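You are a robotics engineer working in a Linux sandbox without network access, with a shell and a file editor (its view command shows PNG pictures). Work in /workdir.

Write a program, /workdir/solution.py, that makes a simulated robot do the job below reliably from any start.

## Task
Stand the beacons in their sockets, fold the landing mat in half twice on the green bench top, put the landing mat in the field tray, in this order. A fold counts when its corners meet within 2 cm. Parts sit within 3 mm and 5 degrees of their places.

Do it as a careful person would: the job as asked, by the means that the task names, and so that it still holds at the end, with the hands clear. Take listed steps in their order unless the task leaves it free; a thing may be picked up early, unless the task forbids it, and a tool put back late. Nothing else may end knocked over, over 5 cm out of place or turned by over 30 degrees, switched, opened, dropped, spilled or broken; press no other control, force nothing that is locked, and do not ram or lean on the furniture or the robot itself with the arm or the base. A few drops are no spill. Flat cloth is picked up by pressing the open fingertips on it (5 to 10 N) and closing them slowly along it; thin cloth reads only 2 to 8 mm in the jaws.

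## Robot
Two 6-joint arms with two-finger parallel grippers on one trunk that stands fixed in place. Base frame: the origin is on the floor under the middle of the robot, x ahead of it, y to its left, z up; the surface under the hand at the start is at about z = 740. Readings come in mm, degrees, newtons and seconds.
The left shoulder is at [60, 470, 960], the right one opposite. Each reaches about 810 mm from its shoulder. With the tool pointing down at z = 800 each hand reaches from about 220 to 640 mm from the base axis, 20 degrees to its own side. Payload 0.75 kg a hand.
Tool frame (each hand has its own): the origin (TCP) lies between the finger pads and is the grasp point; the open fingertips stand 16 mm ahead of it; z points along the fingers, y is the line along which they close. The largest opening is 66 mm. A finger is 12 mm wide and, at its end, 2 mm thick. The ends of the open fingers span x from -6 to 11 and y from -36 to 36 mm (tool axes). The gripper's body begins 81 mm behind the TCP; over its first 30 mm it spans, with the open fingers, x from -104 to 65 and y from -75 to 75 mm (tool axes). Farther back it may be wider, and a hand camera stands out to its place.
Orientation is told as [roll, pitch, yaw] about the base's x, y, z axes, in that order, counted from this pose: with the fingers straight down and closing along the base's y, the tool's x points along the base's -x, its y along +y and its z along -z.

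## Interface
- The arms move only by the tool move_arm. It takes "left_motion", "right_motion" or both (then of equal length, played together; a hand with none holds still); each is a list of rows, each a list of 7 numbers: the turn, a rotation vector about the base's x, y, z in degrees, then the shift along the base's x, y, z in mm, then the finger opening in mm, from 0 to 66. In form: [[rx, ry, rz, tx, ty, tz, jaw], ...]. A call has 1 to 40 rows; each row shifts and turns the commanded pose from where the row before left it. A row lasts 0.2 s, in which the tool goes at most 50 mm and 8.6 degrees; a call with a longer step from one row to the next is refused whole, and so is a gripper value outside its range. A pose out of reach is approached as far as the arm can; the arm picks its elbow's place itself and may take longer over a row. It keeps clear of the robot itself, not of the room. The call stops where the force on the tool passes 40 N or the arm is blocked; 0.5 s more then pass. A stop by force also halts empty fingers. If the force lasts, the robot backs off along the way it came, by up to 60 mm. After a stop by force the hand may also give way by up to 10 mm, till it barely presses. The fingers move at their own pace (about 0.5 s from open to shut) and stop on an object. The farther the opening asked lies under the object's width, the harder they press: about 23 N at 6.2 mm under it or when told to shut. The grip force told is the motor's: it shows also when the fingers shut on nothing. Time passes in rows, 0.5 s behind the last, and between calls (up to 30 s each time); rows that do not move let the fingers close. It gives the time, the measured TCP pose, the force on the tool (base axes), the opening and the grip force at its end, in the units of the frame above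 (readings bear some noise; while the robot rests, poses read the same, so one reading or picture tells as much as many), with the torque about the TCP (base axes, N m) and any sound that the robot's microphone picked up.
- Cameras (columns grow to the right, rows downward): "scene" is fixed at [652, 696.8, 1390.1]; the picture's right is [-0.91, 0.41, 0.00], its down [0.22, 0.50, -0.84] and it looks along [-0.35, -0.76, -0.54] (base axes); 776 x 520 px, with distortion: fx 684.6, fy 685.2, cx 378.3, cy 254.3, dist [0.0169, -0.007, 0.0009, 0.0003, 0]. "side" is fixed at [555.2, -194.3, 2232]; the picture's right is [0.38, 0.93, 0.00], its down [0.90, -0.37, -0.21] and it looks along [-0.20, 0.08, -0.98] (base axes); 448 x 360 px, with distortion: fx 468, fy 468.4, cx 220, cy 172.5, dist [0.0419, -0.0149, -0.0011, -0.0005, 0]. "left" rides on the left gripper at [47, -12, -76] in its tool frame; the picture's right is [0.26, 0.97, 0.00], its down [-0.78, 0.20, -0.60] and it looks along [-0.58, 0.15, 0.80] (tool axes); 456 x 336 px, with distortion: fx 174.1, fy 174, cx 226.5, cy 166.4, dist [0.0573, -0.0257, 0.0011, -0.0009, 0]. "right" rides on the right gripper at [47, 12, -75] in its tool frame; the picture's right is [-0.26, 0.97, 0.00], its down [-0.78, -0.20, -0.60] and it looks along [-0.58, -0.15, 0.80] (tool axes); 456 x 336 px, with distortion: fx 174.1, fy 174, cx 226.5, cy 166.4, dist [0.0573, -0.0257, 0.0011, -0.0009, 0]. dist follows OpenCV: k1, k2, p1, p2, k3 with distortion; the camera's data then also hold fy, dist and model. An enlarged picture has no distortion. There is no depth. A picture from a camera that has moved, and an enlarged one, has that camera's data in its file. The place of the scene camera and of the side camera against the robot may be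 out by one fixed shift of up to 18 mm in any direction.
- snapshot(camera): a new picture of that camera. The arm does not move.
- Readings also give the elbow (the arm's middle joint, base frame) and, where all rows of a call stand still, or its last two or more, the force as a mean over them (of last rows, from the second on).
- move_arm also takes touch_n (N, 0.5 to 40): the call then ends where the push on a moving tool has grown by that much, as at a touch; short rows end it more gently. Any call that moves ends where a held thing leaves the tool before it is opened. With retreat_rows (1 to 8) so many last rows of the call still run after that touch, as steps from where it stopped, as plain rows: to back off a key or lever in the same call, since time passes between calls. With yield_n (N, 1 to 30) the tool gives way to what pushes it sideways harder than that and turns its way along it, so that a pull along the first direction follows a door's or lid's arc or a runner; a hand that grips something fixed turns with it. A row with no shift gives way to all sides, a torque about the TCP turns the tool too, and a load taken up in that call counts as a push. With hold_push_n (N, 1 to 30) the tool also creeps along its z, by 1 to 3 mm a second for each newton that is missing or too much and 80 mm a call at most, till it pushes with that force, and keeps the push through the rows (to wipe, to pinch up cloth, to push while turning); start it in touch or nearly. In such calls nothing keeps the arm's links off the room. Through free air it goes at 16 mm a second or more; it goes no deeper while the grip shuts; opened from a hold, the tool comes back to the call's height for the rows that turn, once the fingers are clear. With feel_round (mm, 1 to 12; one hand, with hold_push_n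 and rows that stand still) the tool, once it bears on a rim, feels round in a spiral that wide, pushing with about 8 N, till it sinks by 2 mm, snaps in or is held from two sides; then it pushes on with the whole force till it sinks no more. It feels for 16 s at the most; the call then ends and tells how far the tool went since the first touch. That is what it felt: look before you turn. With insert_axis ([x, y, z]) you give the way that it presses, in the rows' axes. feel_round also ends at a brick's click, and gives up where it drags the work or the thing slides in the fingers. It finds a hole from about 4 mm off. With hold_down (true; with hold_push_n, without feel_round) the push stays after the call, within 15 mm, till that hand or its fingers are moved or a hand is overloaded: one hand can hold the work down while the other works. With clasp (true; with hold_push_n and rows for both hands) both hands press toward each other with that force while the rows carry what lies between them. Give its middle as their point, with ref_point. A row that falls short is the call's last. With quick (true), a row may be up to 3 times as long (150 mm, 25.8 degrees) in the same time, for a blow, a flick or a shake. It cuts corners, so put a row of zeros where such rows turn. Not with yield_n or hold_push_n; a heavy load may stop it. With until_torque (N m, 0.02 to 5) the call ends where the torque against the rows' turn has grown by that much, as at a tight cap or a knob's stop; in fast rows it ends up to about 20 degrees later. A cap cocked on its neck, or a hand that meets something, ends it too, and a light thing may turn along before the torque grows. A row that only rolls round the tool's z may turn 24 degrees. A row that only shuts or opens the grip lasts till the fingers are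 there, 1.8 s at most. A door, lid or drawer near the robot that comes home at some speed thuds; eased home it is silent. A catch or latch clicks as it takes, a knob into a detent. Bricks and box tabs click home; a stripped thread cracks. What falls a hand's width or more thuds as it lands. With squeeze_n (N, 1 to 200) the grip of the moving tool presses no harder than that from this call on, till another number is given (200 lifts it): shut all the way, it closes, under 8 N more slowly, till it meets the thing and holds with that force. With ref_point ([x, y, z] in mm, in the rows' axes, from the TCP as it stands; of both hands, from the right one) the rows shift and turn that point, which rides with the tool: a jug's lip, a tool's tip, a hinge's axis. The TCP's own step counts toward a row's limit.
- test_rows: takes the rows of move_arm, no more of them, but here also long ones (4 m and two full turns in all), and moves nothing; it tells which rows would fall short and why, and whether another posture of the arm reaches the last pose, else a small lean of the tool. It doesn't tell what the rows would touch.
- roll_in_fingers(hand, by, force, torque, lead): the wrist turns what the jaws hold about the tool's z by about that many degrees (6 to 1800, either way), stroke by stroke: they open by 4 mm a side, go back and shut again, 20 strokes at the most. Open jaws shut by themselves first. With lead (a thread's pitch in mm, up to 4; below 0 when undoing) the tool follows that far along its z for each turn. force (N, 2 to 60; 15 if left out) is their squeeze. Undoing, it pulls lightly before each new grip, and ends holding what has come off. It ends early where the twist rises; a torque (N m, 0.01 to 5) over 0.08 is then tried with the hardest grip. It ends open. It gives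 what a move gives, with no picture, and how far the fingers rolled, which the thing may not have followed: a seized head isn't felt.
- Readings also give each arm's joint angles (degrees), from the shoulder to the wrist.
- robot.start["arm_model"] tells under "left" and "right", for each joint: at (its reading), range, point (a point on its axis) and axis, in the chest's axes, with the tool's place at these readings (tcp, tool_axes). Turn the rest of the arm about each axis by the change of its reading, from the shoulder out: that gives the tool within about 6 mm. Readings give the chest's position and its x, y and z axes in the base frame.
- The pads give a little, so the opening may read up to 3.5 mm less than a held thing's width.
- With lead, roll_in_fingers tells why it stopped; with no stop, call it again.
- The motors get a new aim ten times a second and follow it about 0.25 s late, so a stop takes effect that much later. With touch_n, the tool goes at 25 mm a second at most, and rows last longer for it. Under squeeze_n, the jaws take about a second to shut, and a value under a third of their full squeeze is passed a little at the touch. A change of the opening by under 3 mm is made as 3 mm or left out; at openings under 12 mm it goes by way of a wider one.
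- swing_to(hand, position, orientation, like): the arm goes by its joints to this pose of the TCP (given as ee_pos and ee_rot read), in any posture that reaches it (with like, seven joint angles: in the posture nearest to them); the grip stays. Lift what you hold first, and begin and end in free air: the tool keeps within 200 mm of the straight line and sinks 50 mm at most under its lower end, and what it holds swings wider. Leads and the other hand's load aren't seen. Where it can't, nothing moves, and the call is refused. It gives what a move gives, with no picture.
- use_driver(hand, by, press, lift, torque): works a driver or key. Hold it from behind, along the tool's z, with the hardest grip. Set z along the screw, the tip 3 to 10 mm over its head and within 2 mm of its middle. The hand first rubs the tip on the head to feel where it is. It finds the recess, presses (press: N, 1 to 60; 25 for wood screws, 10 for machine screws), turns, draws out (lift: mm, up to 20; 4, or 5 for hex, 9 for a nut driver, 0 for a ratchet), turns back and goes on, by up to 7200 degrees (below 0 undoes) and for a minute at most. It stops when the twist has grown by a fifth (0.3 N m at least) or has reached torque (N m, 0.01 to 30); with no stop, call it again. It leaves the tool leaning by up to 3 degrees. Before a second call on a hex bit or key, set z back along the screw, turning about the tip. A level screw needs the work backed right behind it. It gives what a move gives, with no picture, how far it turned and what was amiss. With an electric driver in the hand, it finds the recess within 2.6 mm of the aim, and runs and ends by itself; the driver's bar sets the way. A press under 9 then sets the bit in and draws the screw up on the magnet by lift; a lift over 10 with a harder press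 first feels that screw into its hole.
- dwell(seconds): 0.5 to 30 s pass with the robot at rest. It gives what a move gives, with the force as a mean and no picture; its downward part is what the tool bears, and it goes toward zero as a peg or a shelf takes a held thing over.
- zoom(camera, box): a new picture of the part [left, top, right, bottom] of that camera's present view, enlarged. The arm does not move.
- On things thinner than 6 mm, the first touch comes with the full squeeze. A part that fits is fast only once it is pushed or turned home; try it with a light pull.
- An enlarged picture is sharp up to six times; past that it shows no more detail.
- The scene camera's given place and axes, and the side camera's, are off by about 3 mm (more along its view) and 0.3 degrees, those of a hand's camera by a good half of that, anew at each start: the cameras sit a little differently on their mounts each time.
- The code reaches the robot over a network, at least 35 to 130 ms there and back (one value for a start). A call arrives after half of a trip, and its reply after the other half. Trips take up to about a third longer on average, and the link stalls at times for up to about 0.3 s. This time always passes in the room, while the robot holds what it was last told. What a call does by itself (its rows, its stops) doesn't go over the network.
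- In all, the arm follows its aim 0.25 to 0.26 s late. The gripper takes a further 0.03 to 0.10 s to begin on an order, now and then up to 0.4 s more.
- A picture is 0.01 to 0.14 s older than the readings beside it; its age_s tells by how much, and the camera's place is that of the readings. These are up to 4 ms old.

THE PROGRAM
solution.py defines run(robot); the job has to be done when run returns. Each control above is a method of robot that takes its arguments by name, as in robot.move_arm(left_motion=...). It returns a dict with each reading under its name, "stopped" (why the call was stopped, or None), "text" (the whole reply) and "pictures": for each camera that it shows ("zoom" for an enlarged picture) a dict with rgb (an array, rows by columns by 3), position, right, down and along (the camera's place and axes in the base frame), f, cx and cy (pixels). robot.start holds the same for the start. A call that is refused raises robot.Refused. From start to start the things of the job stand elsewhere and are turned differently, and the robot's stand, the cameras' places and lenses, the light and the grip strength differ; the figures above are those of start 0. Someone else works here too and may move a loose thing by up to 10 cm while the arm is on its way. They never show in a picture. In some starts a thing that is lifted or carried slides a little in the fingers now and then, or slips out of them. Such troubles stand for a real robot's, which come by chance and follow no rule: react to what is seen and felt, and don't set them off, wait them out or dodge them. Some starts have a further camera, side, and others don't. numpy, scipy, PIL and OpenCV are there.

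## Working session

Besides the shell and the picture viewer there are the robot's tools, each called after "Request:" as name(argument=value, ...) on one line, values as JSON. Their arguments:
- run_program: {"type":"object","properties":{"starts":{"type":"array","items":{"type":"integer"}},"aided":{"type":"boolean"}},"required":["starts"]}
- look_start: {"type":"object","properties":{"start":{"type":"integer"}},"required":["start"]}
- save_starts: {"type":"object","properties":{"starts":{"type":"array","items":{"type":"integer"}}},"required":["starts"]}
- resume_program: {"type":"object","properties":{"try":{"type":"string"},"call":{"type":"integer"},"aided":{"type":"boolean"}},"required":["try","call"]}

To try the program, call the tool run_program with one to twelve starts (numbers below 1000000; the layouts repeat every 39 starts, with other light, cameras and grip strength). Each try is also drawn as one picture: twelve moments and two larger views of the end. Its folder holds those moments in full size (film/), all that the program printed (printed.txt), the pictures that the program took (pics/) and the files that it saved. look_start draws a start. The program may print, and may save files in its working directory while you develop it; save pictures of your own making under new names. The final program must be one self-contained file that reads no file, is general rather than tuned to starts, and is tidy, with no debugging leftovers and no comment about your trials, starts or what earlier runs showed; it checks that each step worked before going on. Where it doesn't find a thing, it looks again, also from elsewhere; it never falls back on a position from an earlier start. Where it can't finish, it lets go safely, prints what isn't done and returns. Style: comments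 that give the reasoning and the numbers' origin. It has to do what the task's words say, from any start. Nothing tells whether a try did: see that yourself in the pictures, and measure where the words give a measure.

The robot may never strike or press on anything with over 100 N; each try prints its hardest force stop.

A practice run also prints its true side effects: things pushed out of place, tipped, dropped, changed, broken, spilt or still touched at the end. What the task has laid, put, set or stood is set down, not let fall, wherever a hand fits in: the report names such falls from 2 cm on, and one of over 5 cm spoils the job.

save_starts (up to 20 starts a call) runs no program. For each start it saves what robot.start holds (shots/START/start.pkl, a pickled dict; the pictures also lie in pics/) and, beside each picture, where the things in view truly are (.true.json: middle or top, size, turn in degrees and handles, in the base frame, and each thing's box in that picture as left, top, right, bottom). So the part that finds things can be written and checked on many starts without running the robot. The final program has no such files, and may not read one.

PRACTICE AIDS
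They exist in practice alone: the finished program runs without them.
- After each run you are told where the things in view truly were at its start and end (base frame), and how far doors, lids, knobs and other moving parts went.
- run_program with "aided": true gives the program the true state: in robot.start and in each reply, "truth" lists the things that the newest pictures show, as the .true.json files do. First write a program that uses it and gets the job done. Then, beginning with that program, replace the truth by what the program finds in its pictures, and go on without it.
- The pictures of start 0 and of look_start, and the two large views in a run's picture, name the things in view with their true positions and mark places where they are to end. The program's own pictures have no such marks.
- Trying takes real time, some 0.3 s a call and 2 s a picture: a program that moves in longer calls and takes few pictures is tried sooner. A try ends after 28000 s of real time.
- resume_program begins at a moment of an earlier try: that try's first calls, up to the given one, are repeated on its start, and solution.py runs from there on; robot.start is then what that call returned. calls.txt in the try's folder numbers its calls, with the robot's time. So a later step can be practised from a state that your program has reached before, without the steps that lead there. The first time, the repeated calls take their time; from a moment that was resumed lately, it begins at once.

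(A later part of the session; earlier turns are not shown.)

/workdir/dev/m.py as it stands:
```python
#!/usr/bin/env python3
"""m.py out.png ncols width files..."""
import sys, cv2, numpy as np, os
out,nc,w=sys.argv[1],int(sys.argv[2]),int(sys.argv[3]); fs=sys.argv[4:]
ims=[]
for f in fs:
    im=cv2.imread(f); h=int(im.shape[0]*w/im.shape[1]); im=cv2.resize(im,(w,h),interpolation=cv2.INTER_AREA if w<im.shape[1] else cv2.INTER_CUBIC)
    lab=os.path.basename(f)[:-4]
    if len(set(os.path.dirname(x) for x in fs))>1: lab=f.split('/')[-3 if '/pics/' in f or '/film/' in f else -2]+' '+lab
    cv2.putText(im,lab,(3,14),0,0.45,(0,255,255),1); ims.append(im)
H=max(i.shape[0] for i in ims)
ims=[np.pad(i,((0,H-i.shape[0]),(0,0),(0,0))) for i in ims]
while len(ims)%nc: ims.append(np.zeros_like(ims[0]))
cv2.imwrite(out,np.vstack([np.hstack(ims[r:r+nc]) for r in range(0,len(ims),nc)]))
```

View /workdir/view/a.png

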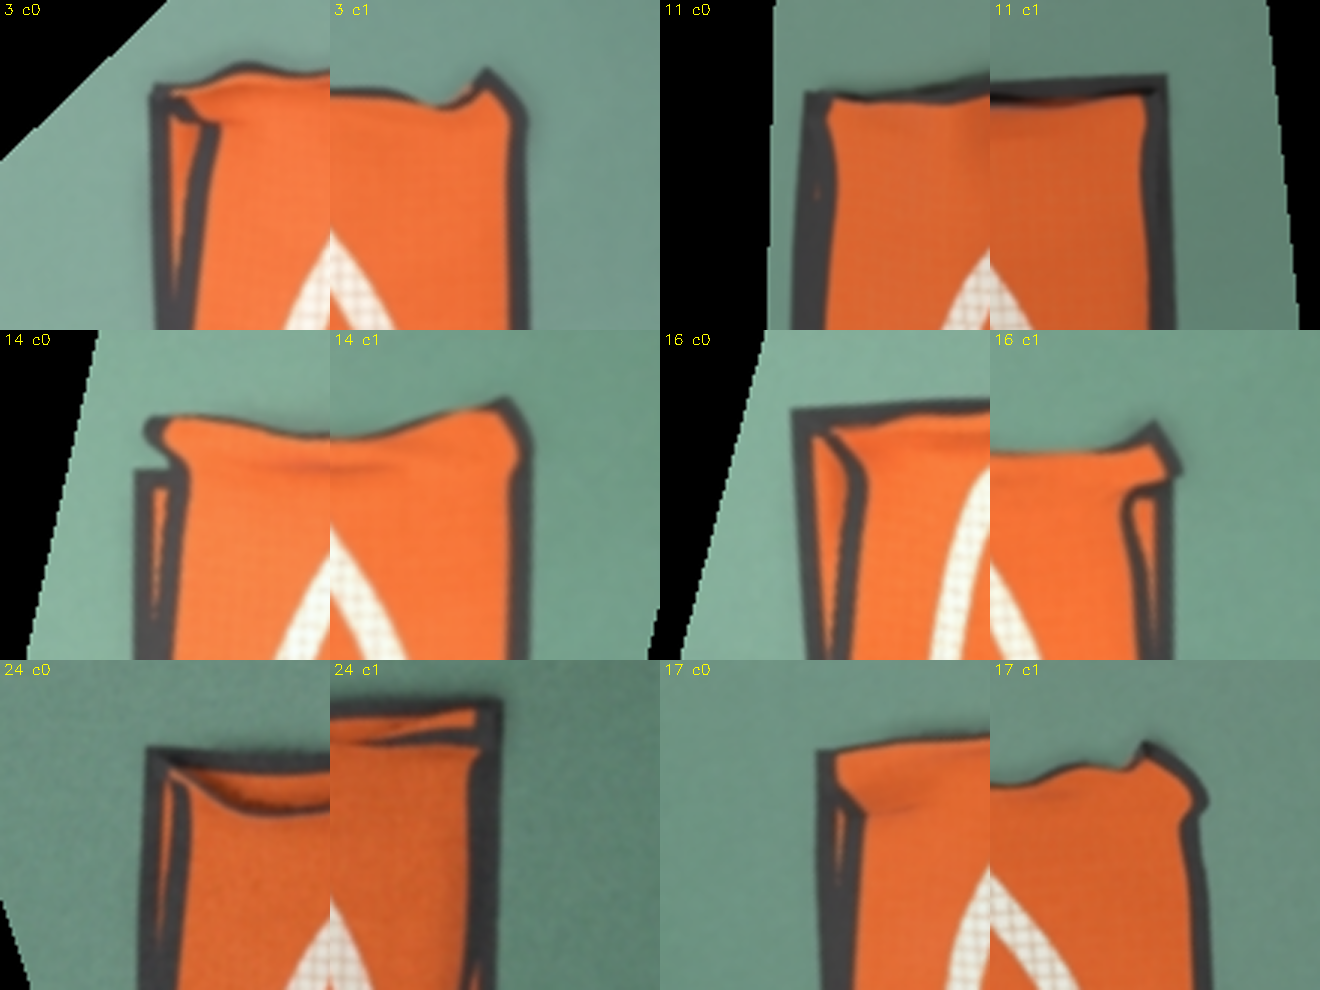

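```bash
cd /workdir && for d in runs/028_start*; do echo "== $d $(grep -m1 ^VAR $d/log.txt)"; grep -E '^(  DOWN|  SHUT|  EASED|F2=|BEFORE|  LEVEL right)' $d/log.txt | sed 's/, /,/g' | sed -E 's/(LEVEL right z [-0-9.]+ off [-0-9.]+).*/\1/' | awk '/DOWN/{n++} n==1' | head -4 | cut -c1-150; done; sed -n 1,14p dev/e20.py | cut -c1-220
```

```text
== runs/028_start1 VAR 54.0 -8.0 back 50
  DOWN [[1,316,10],[3,-33,0],[9,-30,0],[4,319,0]] tips [417,-221,0] spread 352
  SHUT 1.8 [[16,287,11],[-1,-5,0],[6,-4,0],[14,294,0]] tips [417,-220,0] spread 299
  EASED [[22,286,11],[-1,-8,13],[5,-15,0],[20,293,1]] tips [415,-222,16] spread 308
BEFORE2 [[449,39,1],[450,35,8],[311,-37,22],[439,43,0]] tips [[361,209,138],[448,42,9]] far 152 open 0.16
== runs/028_start11 VAR 54.0 -8.0 back 65
  DOWN [[14,314,0],[8,-29,2],[13,-35,0],[-1,311,0]] tips [429,-204,0] spread 349
  SHUT 1.9 [[24,285,1],[1,-10,7],[8,-2,0],[6,283,0]] tips [431,-203,0] spread 296
  EASED [[26,281,0],[3,-10,18],[8,-4,16],[11,278,0]] tips [430,-203,19] spread 293
BEFORE2 [[442,35,2],[430,98,7],[434,115,2],[429,22,0]] tips [[327,267,138],[432,106,5]] far 93 open 0.19
== runs/028_start14 VAR 66.0 -8.0 back 65
  DOWN [[20,308,14],[-4,-35,1],[17,-40,0],[27,307,0]] tips [385,-220,0] spread 348
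  SHUT 2.2 [[34,276,14],[-6,-2,0],[16,1,0],[38,273,0]] tips [386,-216,0] spread 282
  EASED [[39,271,14],[-7,-4,15],[16,-2,13],[43,268,0]] tips [386,-219,17] spread 279
BEFORE2 [[420,10,14],[396,81,5],[422,87,5],[419,2,0]] tips [[318,244,137],[403,83,11]] far 84 open 0.17
== runs/028_start16 VAR 66.0 3.0 back 65
  DOWN [[-3,320,13],[10,-14,27],[20,-28,0],[-8,324,0]] tips [410,-221,0] spread 353
  SHUT 2.1 [[18,284,11],[9,-3,28],[13,0,0],[9,288,0]] tips [411,-215,1] spread 292
  EASED [[25,280,11],[10,-4,42],[13,0,14],[16,284,0]] tips [409,-219,15] spread 291
BEFORE2 [[430,2,11],[406,87,32],[410,102,9],[422,6,0]] tips [[324,260,138],[397,102,12]] far 96 open 0.18
== runs/028_start17 VAR 66.0 -8.0 back 50
  DOWN [[6,308,7],[13,-43,1],[13,-43,0],[15,313,0]] tips [402,-199,0] spread 356
  SHUT 3.3 [[19,278,11],[10,-35,5],[10,-17,0],[25,281,0]] tips [403,-196,0] spread 316
  EASED [[28,275,12],[12,-34,16],[12,-26,0],[32,278,0]] tips [400,-199,16] spread 312
BEFORE2 [[444,58,19],[429,76,6],[330,7,16],[429,57,0]] tips [[332,265,138],[417,107,12]] far 112 open 0.18
== runs/028_start19 VAR 54.0 -8.0 plain 65
  DOWN [[37,321,7],[10,-25,2],[11,-31,0],[23,320,0]] tips [406,-220,0] spread 353
  SHUT 1.8 [[43,290,7],[1,-7,6],[9,-7,0],[28,290,0]] tips [407,-218,0] spread 301
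  EASED [[50,287,7],[0,-6,20],[6,-13,0],[34,287,0]] tips [404,-221,15] spread 303
BEFORE2 [[460,38,4],[439,86,15],[291,39,16],[438,41,0]] tips [[348,272,137],[440,98,8]] far 147 open 0.19
== runs/028_start20 VAR 66.0 3.0 plain 50
  DOWN [[17,316,5],[-4,-20,13],[6,-29,0],[17,317,0]] tips [397,-213,0] spread 346
  SHUT 1.9 [[34,277,4],[-3,-3,22],[5,-2,2],[31,278,0]] tips [398,-209,0] spread 283
  EASED [[38,273,4],[-3,-2,41],[5,-2,20],[37,272,0]] tips [398,-211,19] spread 281
BEFORE2 [[418,42,5],[408,92,26],[417,102,7],[417,32,0]] tips [[323,264,138],[412,103,11]] far 70 open 0.17
== runs/028_start24 VAR 66.0 -8.0 plain 65
  DOWN [[31,313,5],[7,-41,8],[3,-41,0],[18,315,0]] tips [397,-208,0] spread 356
  SHUT 2.1 [[39,280,4],[4,-16,1],[0,-6,0],[25,281,0]] tips [399,-204,0] spread 298
  EASED [[46,275,5],[6,-15,10],[0,-5,10],[32,275,0]] tips [397,-207,16] spread 293
BEFORE2 [[431,23,5],[421,90,3],[422,100,12],[414,28,0]] tips [[332,264,138],[423,102,10]] far 73 open 0.17
== runs/028_start3 VAR 66.0 3.0 back 50
  DOWN [[18,316,10],[0,-26,8],[-5,-26,0],[11,325,1]] tips [432,-223,0] spread 351
  SHUT 1.8 [[28,282,9],[-4,3,7],[-8,3,2],[21,285,0]] tips [434,-216,0] spread 284
  EASED [[33,278,8],[-4,3,23],[-8,2,18],[26,282,0]] tips [432,-219,16] spread 282
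BEFORE2 [[458,35,0],[447,92,24],[444,95,19],[451,33,0]] tips [[355,258,135],[449,92,14]] far 64 open 0.18
== runs/028_start33 VAR 66.0 3.0 plain 65
  DOWN [[18,320,9],[3,-26,12],[5,-28,0],[9,324,0]] tips [414,-226,0] spread 352
  SHUT 1.9 [[30,281,9],[-4,-2,16],[0,-1,1],[21,283,0]] tips [416,-220,1] spread 287
  EASED [[38,275,9],[-3,-2,33],[1,-1,18],[29,278,0]] tips [415,-223,17] spread 284
BEFORE2 [[446,20,9],[423,85,24],[429,92,12],[434,16,0]] tips [[342,259,137],[431,92,13]] far 77 open 0.17
== runs/028_start6 VAR 54.0 -8.0 plain 50
  DOWN [[7,313,10],[5,-33,1],[11,-28,0],[20,318,2]] tips [362,-222,0] spread 352
  SHUT 2.2 [[16,285,11],[4,-5,1],[9,-3,0],[27,288,1]] tips [363,-220,0] spread 294
  EASED [[21,284,10],[4,-5,17],[9,-10,0],[33,288,0]] tips [361,-223,18] spread 299
BEFORE2 [[380,46,8],[383,39,10],[332,-31,13],[392,45,0]] tips [[308,206,138],[379,44,13]] far 97 open 0.15
== runs/028_start7 VAR 66.0 -8.0 plain 50
  DOWN [[16,312,6],[9,-39,4],[9,-42,0],[23,302,0]] tips [396,-210,0] spread 354
  SHUT 1.9 [[31,279,6],[8,-16,1],[5,-6,0],[35,268,0]] tips [397,-207,0] spread 296
  EASED [[37,278,6],[9,-16,15],[5,-15,0],[40,269,0]] tips [395,-211,17] spread 295
BEFORE2 [[438,45,6],[435,30,4],[307,-48,25],[430,31,0]] tips [[360,195,137],[429,43,17]] far 147 open 0.16
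STARTS = [1, 17, 3, 6, 7, 20, 11, 14, 16, 19, 24, 33]
def run(robot):
    try: job(robot)
    except Trouble as t: say('GAVE UP', t); print('GAVE UP', t)
def job(robot):
    n = STARTS.index(which(robot)); DEV['quiet'] = True
    DEV['beyond'] = dict(left=-5, right=9); DEV['sjaws'] = 36.0
    DEV['jaws2'], DEV['outside2'] = ((54.0, -8.0), (66.0, -8.0), (66.0, 3.0))[n % 3]; DEV['back2'] = n // 3 % 2 == 0
    DEV['flop2'] = 0; DEV['jig'] = (50, 65)[n // 6]
    say('VAR', DEV['jaws2'], DEV['outside2'], 'back' if DEV['back2'] else 'plain', DEV['jig'])
    rig = Rig(robot); room = Room(rig); room.survey(); set_frame(room, room.look_at_mat())
    Beacons(rig, room).run(); say('BEACONS done', rig.readings['clock'])
    f = Folding(rig, room)
    f.fold_once()
```

```bash
cd /workdir && for s in 17 3 6 7 20 11 14 16 19 24 33; do echo "== $s"; grep -E '^(LAID|F1 |F2 holds|DRAWN|mat )' runs/030_start$s/log.txt | sed 's/, /,/g' | cut -c1-150 | sed -n 3,7p; done 2>&1 | head -70; grep -n "def spread" -A14 dev/old_60_029.py | grep -E "both|move"
```

```text
== 17
LAID [[205,250,146],[210,-103,142],[430,-109,0],[427,240,1]] tips [[208,239,139],[208,-97,138]] far 348 open 0.63
mat [[437,-95],[412,237],[266,233],[276,-112]] area 0.40 True
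F1 [[411,240,1],[435,-94,11],[422,-109,0],[412,241,0]] tips [[242,620,311],[241,-617,314]] far 349 open 0.44
F2 holds [[291,-111],[422,-96]] [20,-12] gap 26 spare [6,30] stand 13
DRAWN [[410,70,2],[439,-162,147],[429,-162,128],[410,70,0]] tips [[296,-179,113],[426,-159,129]] far 265 open 0.31
== 3
LAID [[208,252,145],[199,-96,135],[459,-106,0],[460,249,0]] tips [[206,239,139],[207,-96,130]] far 355 open 0.73
mat [[478,-95],[460,250],[309,244],[314,-108]] area 0.44 True
F1 [[457,246,6],[471,-93,6],[462,-105,0],[454,250,0]] tips [[243,621,312],[239,-619,314]] far 355 open 0.45
F2 holds [[329,-108],[463,-95]] [36,0] gap 48 spare [7,35] stand 33
DRAWN [[441,84,2],[478,-159,151],[470,-156,130],[439,83,0]] tips [[342,-185,112],[467,-158,128]] far 274 open 0.32
== 6
mat [[618,110],[592,353],[239,296],[276,-28]] area 0.82 True
mat [[629,104],[611,351],[257,311],[283,-16]] area 0.82 True
LAID [[212,246,145],[212,-117,150],[441,-102,15],[428,224,1]] tips [[209,239,136],[212,-96,135]] far 326 open 0.61
mat [[444,-102],[404,236],[258,216],[284,-117]] area 0.41 True
F1 [[400,227,2],[439,-104,12],[444,-104,11],[402,236,0]] tips [[244,621,315],[242,-619,311]] far 343 open 0.43
== 7
LAID [[215,248,148],[210,-93,158],[463,-104,1],[461,242,0]] tips [[210,235,140],[209,-95,137]] far 345 open 0.7
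mat [[458,-99],[449,240],[287,242],[296,-108]] area 0.44 True
F1 [[447,231,7],[457,-92,5],[457,-108,0],[449,242,0]] tips [[243,618,315],[239,-618,318]] far 349 open 0.45
F2 holds [[311,-108],[443,-99]] [36,0] gap 46 spare [7,55] stand 15
DRAWN [[420,63,1],[453,-160,139],[464,-160,134],[425,71,0]] tips [[324,-183,143],[447,-157,127]] far 269 open 0.32
== 20
LAID [[205,241,145],[210,-111,145],[460,-108,3],[453,241,0]] tips [[209,237,139],[209,-93,133]] far 349 open 0.69
mat [[451,-107],[440,240],[283,241],[288,-107]] area 0.44 True
F1 [[432,236,11],[432,-110,12],[450,-110,6],[439,241,0]] tips [[240,618,313],[243,-624,318]] far 351 open 0.46
F2 holds [[303,-107],[436,-107]] [30,0] gap 32 spare [9,66] stand 14
DRAWN [[427,87,10],[446,-158,134],[459,-158,134],[433,93,0]] tips [[314,-180,110],[445,-156,129]] far 285 open 0.34
== 11
LAID [[206,240,141],[212,-111,136],[471,-108,0],[462,237,1]] tips [[208,238,136],[211,-99,135]] far 344 open 0.74
mat [[469,-105],[457,234],[296,238],[307,-109]] area 0.44 True
F1 [[458,231,1],[464,-103,13],[469,-109,0],[457,236,0]] tips [[241,619,314],[241,-619,316]] far 345 open 0.47
F2 holds [[322,-108],[454,-106]] [36,0] gap 45 spare [7,49] stand 26
DRAWN [[425,67,5],[481,-161,142],[478,-161,128],[424,72,0]] tips [[335,-194,127],[466,-159,129]] far 271 open 0.33
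== 14
LAID [[207,247,137],[206,-103,154],[430,-124,1],[442,231,1]] tips [[208,242,137],[205,-101,150]] far 355 open 0.66
mat [[445,-113],[446,225],[284,232],[279,-113]] area 0.42 True
F1 [[444,227,0],[439,-108,8],[424,-123,0],[427,234,0]] tips [[242,621,310],[242,-618,318]] far 356 open 0.46
F2 holds [[294,-113],[430,-113]] [22,-8] gap 27 spare [9,48] stand 16
DRAWN [[390,85,0],[434,-159,152],[422,-210,98],[384,85,0]] tips [[303,-184,122],[438,-158,129]] far 312 open 0.35
== 16
LAID [[210,246,148],[210,-109,166],[413,-103,0],[400,254,0]] tips [[207,243,143],[204,-102,148]] far 357 open 0.57
mat [[416,-97],[389,250],[259,243],[261,-96]] area 0.38 True
F1 [[385,245,4],[420,-95,11],[400,-103,0],[390,255,0]] tips [[237,623,304],[245,-619,314]] far 358 open 0.42
F2 holds [[276,-95],[401,-98]] [16,-16] gap 17 spare [23,35] stand 5
DRAWN [[383,67,4],[425,-165,147],[400,-218,132],[375,83,0]] tips [[285,-184,114],[414,-159,127]] far 329 open 0.33
== 19
LAID [[204,243,139],[203,-97,167],[447,-110,4],[442,242,2]] tips [[209,242,137],[205,-101,145]] far 351 open 0.7
mat [[452,-103],[439,242],[291,244],[292,-86]] area 0.45 True
F1 [[435,234,8],[453,-102,2],[441,-111,0],[437,242,5]] tips [[241,620,311],[240,-619,318]] far 352 open 0.47
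F2 holds [[307,-86],[437,-103]] [30,0] gap 29 spare [28,62] stand 18
DRAWN [[421,67,2],[460,-165,140],[452,-162,127],[429,73,0]] tips [[320,-181,134],[444,-159,127]] far 268 open 0.33
== 24
LAID [[204,250,140],[205,-110,154],[432,-114,11],[438,233,0]] tips [[209,245,139],[206,-104,152]] far 347 open 0.66
mat [[422,-110],[428,231],[271,236],[259,-101]] area 0.43 True
F1 [[427,231,7],[406,-112,10],[423,-116,9],[429,235,0]] tips [[241,618,311],[240,-616,317]] far 351 open 0.45
F2 holds [[274,-101],[407,-110]] [16,-12] gap 18 spare [17,55] stand 5
DRAWN [[395,96,2],[418,-165,154],[427,-163,129],[407,100,0]] tips [[281,-181,114],[414,-160,129]] far 293 open 0.33
== 33
mat [[625,45],[560,298],[292,327],[258,-11]] area 0.83 False
LAID [[207,243,139],[203,-105,179],[411,-99,0],[367,256,0]] tips [[210,242,138],[204,-103,155]] far 357 open 0.55
mat [[416,-95],[397,237],[254,251],[249,-94]] area 0.42 True
F1 [[373,245,4],[414,-93,5],[392,-99,0],[371,259,0]] tips [[242,616,308],[240,-617,315]] far 358 open 0.39
F2 holds [[264,-94],[401,-95]] [16,0] gap 5 spare [24,80] stand -5
74-        def both(x, height, slack=0.0):
78-        self.move([{side: self.rig.pose(side).shifted([30, 0, 130]) for side in SIDES}], step=30.0)
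79-        self.move([both(420, 300, 20), both(490, 375, 10), both(590, 365)], step=30.0)
81-        self.move([both(485, 285), both(275, 150), both(220, 140)], step=25.0)
```

```bash
cd /workdir && python3 dev/kv.py 4 460 0,1 runs/030_start{3,16,33,17,24,6}/k*_LAID.pkl
```

```text
(no output)
```

View /workdir/view/a.png

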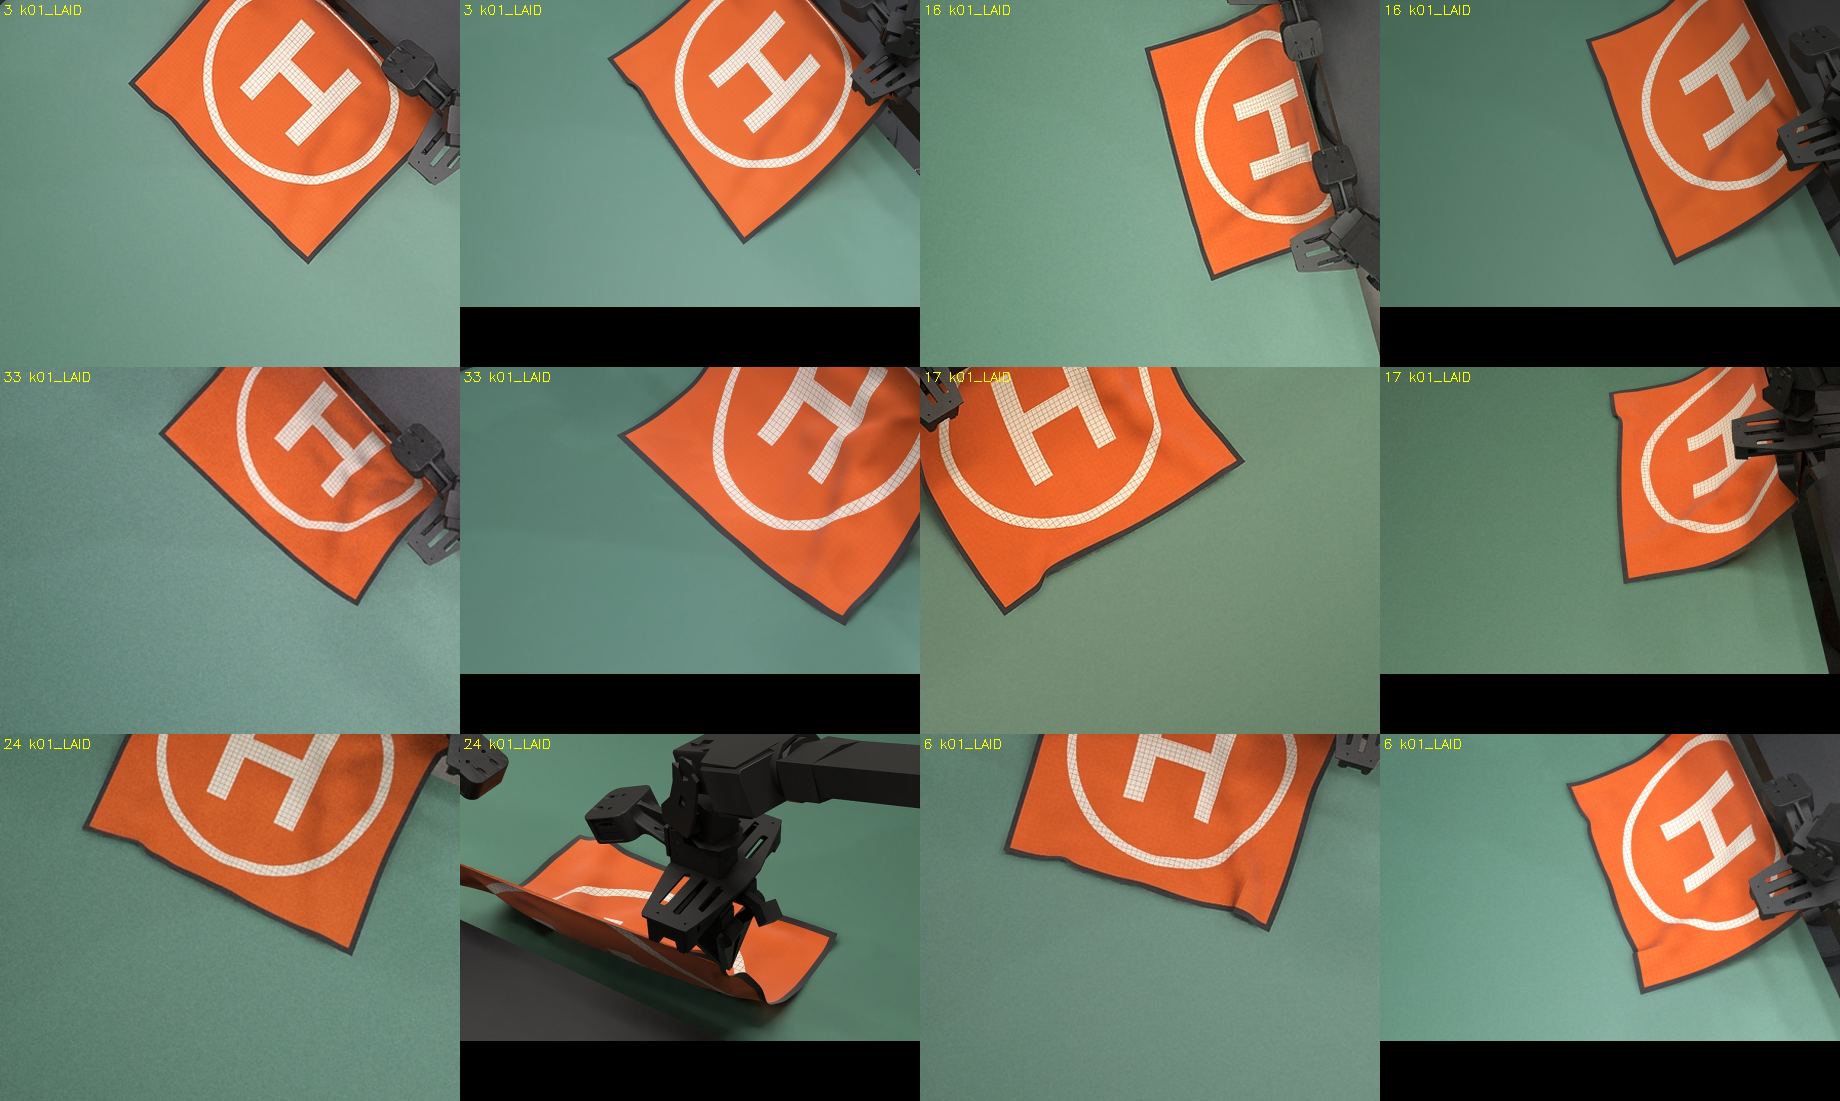

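```bash
cd /workdir && grep -vE '^  (fit|dome)|^   foot' runs/030_start1/log.txt | sed 's/, /,/g' | cut -c1-170 | awk 'NR>=1 && NR<=400' | grep -nE 'TAKE|SEAT|TROUBLE|FALLEN|beacons|tray|grip|RIM|thud|force|GAVE' | head -70; cat src/22_kit.py | sed -n 1,200p
```

```text
4:  tray score 0.32
5:tray side [270.0,-448.9] 0.2
8:beacons [[472,-275,740],[463,-122,740],[387,-151,740]]
9:TAKE [472,-275,740] 0 0
16:SEAT [270.3,-520.9,744.0]
20:  grip [4.0,-1.9,34.6]
24:  grip [1.2,1.5,34.1]
27:  grip [1.4,1.3,34.3]
29:  grip [1.5,1.3,33.8]
34:  grip [1.5,1.3,33.6]
35:  SEATED? [0.1,-1.0,0.9]
39:  tray score 0.30
40:tray side [269.8,-449.6] 0.4
41:beacons [[463,-122,740],[271,-522,744],[387,-151,740]]
42:TAKE [387,-151,740] 0 0
51:SEAT [269.8,-449.6,744.0]
55:  grip [1.1,1.6,33.1]
59:  grip [1.1,1.6,33.1]
62:  grip [1.1,1.6,33.1]
64:  grip [1.1,1.6,33.1]
66: 65 t=55 r [282.6,-451.4,792.9] [-0.7,-4.0,-0.3] F[-5,0,13] o32.1 g21  stopped in row 1 (right hand): the force on the tool passed its limit at 54 N (the readings are fro
68:  grip [5.9,1.7,42.9]
69:  RIM [18.4,0.4,5.3]
73:  grip [5.9,1.7,42.9]
76:  grip [5.9,1.7,42.9]
78:  grip [5.9,1.7,42.9]
84:  grip [5.9,1.7,42.9]
85:  SEATED? [11.7,0.9,10.3]
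89:  grip [5.9,1.7,42.9]
92:  grip [5.9,1.7,42.9]
94:  grip [5.9,1.7,42.9]
100:  grip [4.6,1.3,44.2]
101:  SEATED? [12.6,-0.1,6.6]
105:  grip [4.6,1.3,44.2]
109:  grip [2.1,0.7,45.5]
112:  grip [0.8,0.7,46.8]
119:  grip [-0.2,-0.4,48.4]
120:  RIM [4.9,-1.9,20.1]
127:  grip [-0.4,-0.3,48.7]
128:  SEATED? [3.5,-2.0,17.7]
136:  tray score 0.28
137:tray side [223.1,-453.2] 1.7
138:beacons [[463,-122,740],[385,-251,740],[224,-525,744]]
139:TAKE [385,-251,740] 0 0
142:FALLEN [431,-244,758] [0.99,-0.13] True
160:  tray score 0.28
161:tray side [223.1,-453.2] 1.7
162:beacons [[463,-122,740],[381,-213,740],[225,-525,744]]
163:TAKE [381,-213,740] 0 0
166:TAKE [436,-206,736] 0 0
179:SEAT [223.1,-453.2,744.0]
183:  grip [2.0,-0.5,38.3]
185:  tray score 0.28
186:tray side [223.1,-453.1] 1.7
188:beacons [[463,-122,740],[227,-525,740],[269,-532,740]]
189:SEAT [223.1,-453.1,744.0]
192:  grip [1.3,1.2,44.3]
194:  tray score 0.28
195:tray side [222.9,-453.2] 1.7
197:beacons [[463,-122,740],[228,-525,740],[267,-532,744]]
198:SEAT [222.9,-453.2,744.0]
201:TROUBLE the beacon is not in the fingers
205:  tray score 0.28
206:tray side [223.0,-453.2] 1.7
207:beacons [[337,-452,744],[463,-122,740],[224,-525,744]]
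208:TAKE [337,-452,744] 0 0
211:FALLEN [378,-456,762] [1.0,0.06] True
226:  tray score 0.28
227:tray side [223.0,-453.2] 1.7
228:beacons [[463,-122,740],[368,-267,740],[228,-525,740]]


# ---------------------------------------------------------------- bench, beacons and tray in pictures

# Sizes measured in enlarged pictures.
BEACON_RADIUS, BEACON_HEIGHT, DOME_RADIUS, DOME_FOOT = 18.0, 59.0, 17.15, 28.0
SOCKET_PITCH, SOCKET_BORE, SOCKET_OUTSIDE = 72.0, 19.0, 23.0
TRAY_FLOOR, SOCKET_TOP, TRAY_RIM = BENCH + 4, BENCH + 19, BENCH + 28
TRAY_INSIDE, TRAY_WALL, SOCKETS_TO_MIDDLE = 240.0, 6.0, 153.0


def circle(count):
    return way(np.arange(count) * 360.0 / count).T


def lathe(profile):
    """Points on a round body, from (radius, height) pairs."""
    return np.vstack([np.c_[radius * circle(48), np.full(48, height)] for radius, height in profile])


DOME = lathe([(DOME_RADIUS, DOME_FOOT)] + [way(a) * DOME_RADIUS + [0, BEACON_HEIGHT - DOME_RADIUS]
                                           for a in range(0, 91, 10)])
BEACON = np.vstack([DOME, lathe([(BEACON_RADIUS, 0), (BEACON_RADIUS, DOME_FOOT)])])
DOME_MIDDLE = 43.0   # height above the foot that the middle of the dome's silhouette stands for
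GRIP_HEIGHT = 37.0   # of the TCP above the foot: the fingertips end 6 mm above a socket's rim


def blobs(mask, least):
    """Convex hulls of a mask's patches (which closes highlights and bores), with areas and middles."""
    found = []
    for rim in cv2.findContours(mask.astype(np.uint8), cv2.RETR_EXTERNAL, cv2.CHAIN_APPROX_SIMPLE)[0]:
        moments = cv2.moments(cv2.convexHull(rim))
        if moments["m00"] >= least:
            found.append((moments["m00"], np.array([moments["m10"], moments["m01"]]) / moments["m00"]))
    return found


def silhouette(view, points):
    return cv2.convexHull(view.project(points).astype(np.float32))


def shadow_of(view, points, margin=3):
    mask = np.zeros(view.blind.shape, np.uint8)
    cv2.fillConvexPoly(mask, np.round(silhouette(view, points)).astype(np.int32), 1)
    return morph(mask, cv2.MORPH_DILATE, margin)


def bench_marks(view):
    """Marks on the bench's own edges: those green edges that lie on the hull of all green."""
    count, labels, stats, _ = cv2.connectedComponentsWithStats(
        morph(view.masks[GREEN], cv2.MORPH_OPEN, 2).astype(np.uint8))
    large = [k for k in range(1, count) if stats[k, cv2.CC_STAT_AREA] > 0.02 * labels.size]
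    marks = edge_marks(view, GREEN, 12.0)
    if not large or not len(marks):
        return marks[:0]
    rim = cv2.convexHull(np.argwhere(np.isin(labels, large))[:, ::-1].astype(np.float32))
    hull = view.on_plane(rim[:, 0])[:, :2].astype(np.float32)
    depth = lambda xy: np.array([cv2.pointPolygonTest(hull, tuple(map(float, p)), True) for p in xy])
    here, inside = depth(marks[:, :2]), depth(marks[:, :2] - 20 * marks[:, 4:6])
    return marks[(np.abs(here) < 7) & (inside - here > 18)]


def find_domes(view):
    """Where on the bench beacons would stand to show the amber patches of a picture."""
    places = []
    for area, uv in blobs(morph(view.masks[AMBER] & ~view.blind, cv2.MORPH_OPEN, 1), 12):
        foot = view.on_plane(uv, BENCH + DOME_MIDDLE)[0] - DOME_MIDDLE * UP
        if foot[0] > STAND_FRONT and norm(foot) < 1400:
            share = area / max(cv2.contourArea(silhouette(view, foot + DOME)), 1)
            if 0.35 < share < 2.2:
                places.append(foot)
    return places


def fit_dome(view, foot, height_doubt):
    """The foot of an upright beacon, from its dome's outline; None if the outline doesn't match.
    One picture tells the height only by the dome's size, so it is tied to the guess."""
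    view = copy.copy(view)
    view.blind = np.zeros_like(view.blind)      # a held dome stands in front of the fingers
    normals, guess = circle(36), np.array(foot, float)
    foot, prior = guess.copy(), np.diag(1 / np.array([30.0, 30.0, height_doubt])**2)
    for reach in (16, 10, 6, 4, 3):
        points = foot + DOME[(view.project(foot + DOME) @ normals.T).argmax(0)]
        uv = view.project(points)
        offset = view.edges_along(AMBER, uv, normals, reach)
        met = np.isfinite(offset)
        if met.sum() < 10:
            return None
        J = np.stack([((view.project(points + d) - uv) * normals).sum(1) for d in np.eye(3)], 1)[met]
        weight = 1 / (1 + (offset[met] / max(1.0, reach / 3))**2)**2
        foot += np.linalg.solve(J.T @ (J * weight[:, None]) + prior,
                                J.T @ (weight * offset[met]) - prior @ (foot - guess))
    log_dome(view, foot, uv[met] + normals[met] * offset[met, None], offset[met])  #DEV
    return foot if (np.abs(offset[met]) < 1.5).sum() >= max(10, 0.7 * met.sum()) else None


def find_lying(view, near, tray):
    """The point GRIP_HEIGHT along a fallen beacon's axis and the level direction toward its dome;
    None if no beacon lies near there. Seen from above, only a fallen one shows its black base."""
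    floor = TRAY_FLOOR if tray.covers(near) else BENCH
    ignored = np.any([view.blind] + [shadow_of(view, wall, 1) for wall in tray.walls()], axis=0)
    domes = [view.on_plane(uv, floor + BEACON_RADIUS)[0]
             for _, uv in blobs(morph(view.masks[AMBER] & ~view.blind, cv2.MORPH_OPEN, 1), 60)]
    dome = min(domes, key=lambda p: norm((p - near)[:2]), default=None)
    if dome is None or norm((dome - near)[:2]) > 60:
        return None
    ways = circle(72)

    def pixels(alongs, acrosses):
        xy = np.stack([dome[:2] + a * ways + b * left_of(ways) for a in alongs for b in acrosses], 1)
        return view.project(np.dstack([xy, np.full(xy.shape[:2], dome[2])]))

    def darkness(uv):
        """The base is grey-black, with little over half the light of the tray's floor; shadows
        on the bench stay green."""
        u, v, light = log_ratios(view.sample(view.smooth, uv))
        dark = np.clip((0.9 - light / usual) / 0.25, 0, 1) * (np.abs(u + v) < 0.25)
        return (dark * (view.sample(ignored, uv) == 0)).mean(1)

    usual = np.percentile(log_ratios(view.sample(view.smooth, pixels([36], [0])))[2], 65)
    base = darkness(pixels((22, 28, 34, 39), (-13, -5, 5, 13)))
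    # Other dark things go on sideways; and the dome is square where the base joins it.
    score = (base - 0.5 * darkness(pixels((24, 34), (-26, 26)))
             + 0.5 * view.sample(view.masks[AMBER], pixels((8, 11, 14), (-14, 14))).mean(1))
    score = cv2.blur(np.tile(score, 3), (1, 5))[72:144, 0]
    say('  lying? %.2f %.2f' % (base[score.argmax()], score.max()))  #DEV
    if base[score.argmax()] < 0.5:
        return None
    weight = np.clip(score - 0.7 * score.max(), 0, None) * (ways @ ways[score.argmax()] > 0.5)
    axis = -unit(weight @ ways)
    return dome - (DOME_MIDDLE - GRIP_HEIGHT) * at_height(axis, 0), axis


class Tray(NamedTuple):
    """The middle socket's place and the level direction from it into the tray."""
    origin: np.ndarray
    ahead: np.ndarray

    @property
    def sockets(self):
        return [at_height(self.origin + k * SOCKET_PITCH * left_of(self.ahead), TRAY_FLOOR) for k in (-1, 0, 1)]

    @property
    def middle(self):
        return self.origin + SOCKETS_TO_MIDDLE * self.ahead

    def covers(self, xy, margin=0.0):
        d = np.asarray(xy)[..., :2] - self.middle
        along, across, half = d @ self.ahead, d @ left_of(self.ahead), TRAY_INSIDE / 2 + TRAY_WALL + margin
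        return (np.abs(across) < half) & (along < half) & (along > -half - 54)

    def walls(self):
        half = TRAY_INSIDE / 2
        return [np.array([at_height(self.middle + far * out + along * left_of(out), z) for far in (half, half + TRAY_WALL)
                          for along in (-half, half) for z in (BENCH, TRAY_RIM)])
                for out in (self.ahead, -self.ahead, left_of(self.ahead), -left_of(self.ahead))]

    def marks(self):
        """The rings' outer and inner walls, and the three outer walls that stand on the bench."""
        rows = [[*(socket[:2] + radius * out), TRAY_FLOOR, SOCKET_TOP, *(sense * out), YELLOW]
                for socket in self.sockets for radius, sense in ((SOCKET_OUTSIDE, 1), (SOCKET_BORE, -1))
                for out in circle(20)]
        rows += [[*(self.middle + (TRAY_INSIDE / 2 + TRAY_WALL) * out + along * left_of(out)), BENCH, TRAY_RIM, *-out, GREEN]
                 for out in (self.ahead, left_of(self.ahead), -left_of(self.ahead)) for along in range(-110, 111, 11)]
        return np.array(rows)


def find_tray(view, low, high):
    """The tray, roughly, by the row of three yellow rings that fits the plan best."""
    plan = Plan([view], low, high, SOCKET_TOP - 2)
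    r, g, b = np.moveaxis(plan.rgb, 2, 0)
    yellow = np.clip((np.minimum(r, g) - b) / (np.maximum(r, g) + 10), 0, 0.35)
    ring, around = np.zeros((2, 71, 71), np.float32)
    cv2.circle(ring, (35, 35), int((SOCKET_BORE + SOCKET_OUTSIDE) / 2), 1, 3)
    cv2.circle(around, (35, 35), int(SOCKET_OUTSIDE) + 7, 1, 3)
    score = cv2.GaussianBlur(cv2.filter2D(yellow, -1, ring / ring.sum() - around / around.sum()), (0, 0), 1.5)
    best, tray = 0.04, None       # clean rings score 0.15 to 0.3, the mat's print under 0.03
    for ahead in way(np.arange(-70.0, 71)).T:
        ends = [cv2.warpAffine(score, np.c_[np.eye(2), k * SOCKET_PITCH * left_of(ahead)], score.shape[::-1])
                for k in (-1, 1)]
        row = (np.min([score, *ends], axis=0) + np.mean([score, *ends], axis=0)) / 2
        row[np.min([score, *ends], axis=0) < 0.02] = 0
        if row.max() > best:
            best, tray = row.max(), Tray(plan.low + np.unravel_index(row.argmax(), row.shape)[::-1], ahead)
    say('  tray score %.2f' % best)  #DEV
    return tray


def fit_tray(view, tray):
    """The tray's place on the bench that lays its marks on the picture's edges, or None. The
    camera is fitted to the tray, and the tray is then moved the opposite way."""
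    fit = locate(view, tray.marks(), at_height(tray.origin, BENCH), ((1e-3, 1e-3, 3.0), (6.0, 6.0, 1e-3)), (6, 4, 3, 3))
    if fit.met.sum() < max(30, 0.3 * fit.in_sight.sum()):
        return None
    back = turn(-fit.turn)[:2, :2]
    return Tray(tray.origin - back @ fit.shift[:2], back @ tray.ahead)
```

```bash
cd /workdir && grep -vE '^  (dome)' runs/030_start1/log.txt | sed 's/, /,/g' | cut -c1-230 | awk '/^SEAT \[269.8/{f=1} f{print; n++} n>52{exit}'; echo; grep -hE "TROUBLE|FALLEN|RIM" runs/0{23,24,27,28,29,30}_start*/log.txt | cut -c1-12 | sort | uniq -c | sort -rn | head; for r in 023 024 027 028 029 030; do for d in runs/${r}_start*; do t=$(grep -m1 'BEACONS done' $d/log.txt | cut -d' ' -f3); n=$(grep -c -E '^(TROUBLE|FALLEN)' $d/log.txt); m=$(grep -c RIM $d/log.txt); echo -n "${d#runs/???_start}:${t%.*}/$n/$m "; done; echo; done
```

```text
SEAT [269.8,-449.6,744.0]
 51 t=44 r [383.5,-159.4,795.0] [-1.7,1.8,0.2] F[-1,-1,-6] o34.5 g1   
 52 t=45 r [384.3,-158.0,814.9] [-1.5,1.5,0.2] F[0,0,-6] o32.1 g21   
 53 t=48 r [276.6,-446.1,834.8] [1.5,-0.6,0.2] F[6,0,-2] o32.1 g21   
  fit d14 right [1.8,-0.9,-0.4] [0,6,-3] sd[0.8,0.4,0.5,1,2,2] 104/132
  grip [1.1,1.6,33.1]
 55 t=49 r [272.2,-450.3,824.3] [0.5,-1.5,0.4] F[1,-1,5] o32.1 g21   
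 56 t=50 r [267.7,-452.2,816.9] [-0.1,0.4,0.6] F[-4,-2,0] o32.1 g21   
 57 t=51 r [273.1,-450.7,812.6] [-0.2,-0.1,0.8] F[-4,-2,16] o32.1 g20   
   foot [2.2,0.5,20.6]
  fit d15 right [-0.4,-0.3,-0.5] [-1,-1,-1] sd[0.8,0.3,0.5,1,1,1] 84/120
  grip [1.1,1.6,33.1]
 59 t=52 r [277.6,-450.5,808.2] [-0.4,-1.8,0.1] F[0,-1,23] o32.4 g21   
   foot [7.8,0.5,16.2]
 60 t=52 r [280.6,-449.3,803.8] [-0.2,-3.3,0.2] F[10,0,25] o32.4 g21   
   foot [11.7,1.9,11.8]
  fit d16 right [-0.3,-0.2,-0.3] [1,-1,-1] sd[0.7,0.3,0.5,1,1,1] 87/124
  grip [1.1,1.6,33.1]
 62 t=53 r [276.5,-450.3,797.0] [-0.5,-3.5,0.1] F[9,1,27] o32.1 g21   
   foot [7.6,0.7,4.9]
  fit d17 right [-0.1,-0.0,-0.3] [9,0,0] sd[0.8,0.4,0.6,1,1,1] 82/122
  grip [1.1,1.6,33.1]
 64 t=54 r [282.7,-450.9,793.7] [-0.6,-3.3,-0.2] F[7,0,23] o32.4 g21   
   foot [13.7,0.1,1.7]
 65 t=55 r [282.6,-451.4,792.9] [-0.7,-4.0,-0.3] F[-5,0,13] o32.1 g21  stopped in row 1 (right hand): the force on the tool passed its limit at 54 N (the readings are from after the 
   foot [14.0,-0.5,0.9]
 66 t=56 r [284.7,-451.2,792.7] [-0.7,-4.7,-0.4] F[-10,0,35] o32.1 g20   
   foot [16.5,-0.3,0.7]
  fit d18 right [-0.1,0.0,-0.2] [6,1,0] sd[0.8,0.3,0.6,1,1,1] 81/117
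  grip [5.9,1.7,42.9]
  RIM [18.4,0.4,5.3]
 68 t=57 r [268.3,-451.4,816.0] [0.3,1.5,0.8] F[-1,0,-7] o32.1 g20   
 69 t=58 r [273.9,-451.8,829.4] [0.2,0.6,0.5] F[0,2,-8] o32.1 g21   
 70 t=58 r [279.5,-451.1,826.1] [0.2,-0.6,0.5] F[-2,1,3] o32.1 g21   
   foot [5.8,0.7,24.1]
  fit d19 right [1.0,-0.1,-0.5] [10,2,0] sd[0.8,0.4,0.6,1,2,1] 77/131
  grip [5.9,1.7,42.9]
 72 t=59 r [282.5,-451.9,815.8] [1.3,-1.1,-0.4] F[0,1,3] o32.1 g20   
   foot [9.1,0.7,13.9]
 73 t=60 r [277.6,-452.7,809.7] [1.3,-1.1,-0.2] F[1,1,4] o32.1 g20   
   foot [4.2,-0.1,7.8]
  fit d20 right [-0.2,0.0,0.1] [1,0,-1] sd[0.8,0.4,0.6,1,1,1] 72/119
  grip [5.9,1.7,42.9]
 75 t=61 r [276.6,-453.1,806.2] [1.1,-1.2,-0.0] F[1,1,5] o32.1 g21   
   foot [3.3,-0.7,4.3]
  fit d21 right [-0.1,0.0,0.0] [0,0,0] sd[0.8,0.4,0.6,1,1,1] 72/115
  grip [5.9,1.7,42.9]
 77 t=62 r [275.1,-453.0,804.6] [1.0,-1.0,-0.3] F[2,-1,5] o32.1 g20   
   foot [1.6,-0.7,2.7]
 78 t=62 r [277.8,-450.9,801.0] [1.0,-1.9,-0.6] F[3,1,14] o32.1 g21   
   foot [5.0,1.5,-1.0]
 79 t=63 r [283.3,-450.1,798.2] [1.2,-3.3,-0.3] F[4,1,24] o32.1 g21   
   foot [11.6,2.4,-3.9]

     18 TROUBLE the 
      1 FALLEN [431,
      1 FALLEN [378,
      1 FALLEN [289,
      1 FALLEN [275,
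      1 FALLEN [273,
      1 FALLEN [264,
      1   RIM [6.0, 
      1   RIM [5.7, 
      1   RIM [4.9, 
1:226/2/0 11:98/0/0 14:97/1/0 16:102/0/0 19:103/0/0 2:90/0/0 24:101/0/0 3:101/0/0 33:98/0/0 6:110/0/0 7:100/0/0 8:124/1/0 
1:89/0/0 11:91/0/0 14:101/1/0 16:101/0/0 17:110/0/0 19:209/1/0 20:100/0/0 24:111/0/0 3:100/0/0 33:104/0/0 6:106/0/0 7:114/0/2 
1:99/0/0 11:101/1/0 14:93/0/0 16:150/1/0 17:129/1/0 19:101/0/0 20:98/0/0 24:197/3/0 3:113/1/0 33:103/0/0 6:109/0/0 7:94/0/0 
1:97/0/0 11:108/1/0 14:87/0/0 16:98/0/0 17:115/0/0 19:112/1/0 20:104/0/0 24:113/1/0 3:99/0/0 33:99/0/0 6:108/0/0 7:100/0/0 
1:97/0/0 11:101/0/0 14:91/0/0 16:95/0/0 17:111/0/0 19:104/0/0 20:98/0/0 24:125/1/0 3:103/0/0 33:110/1/0 6:110/0/0 7:98/0/0 
1:/4/2 11:93/0/0 14:91/0/0 16:112/1/0 17:107/0/0 19:103/0/0 20:102/0/0 24:123/0/0 3:99/0/0 33:108/1/0 6:108/0/0 7:96/0/0 
```

```bash
cd /workdir && ls runs/030_start1/ | grep -E '^d01[2-9]|^d02[0-3]' | tr '\n' ' '; python3 dev/m.py view/a.png 3 600 runs/030_start1/d0{08,14,15,17,18,21}_fit_right.png; grep -h TROUBLE runs/0{23,24,27,28,29,30}_start*/log.txt | sort | uniq -c
```

```text
d012_fit_right.png d013_fit_right.png d014_fit_right.png d015_fit_right.png d016_fit_right.png d017_fit_right.png d018_fit_right.png d019_fit_right.png d020_fit_right.png d021_fit_right.png d022_fit_right.png d023_fit_right.png      13 TROUBLE the beacon is no longer where it stood
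      5 TROUBLE the beacon is not in the fingers
```

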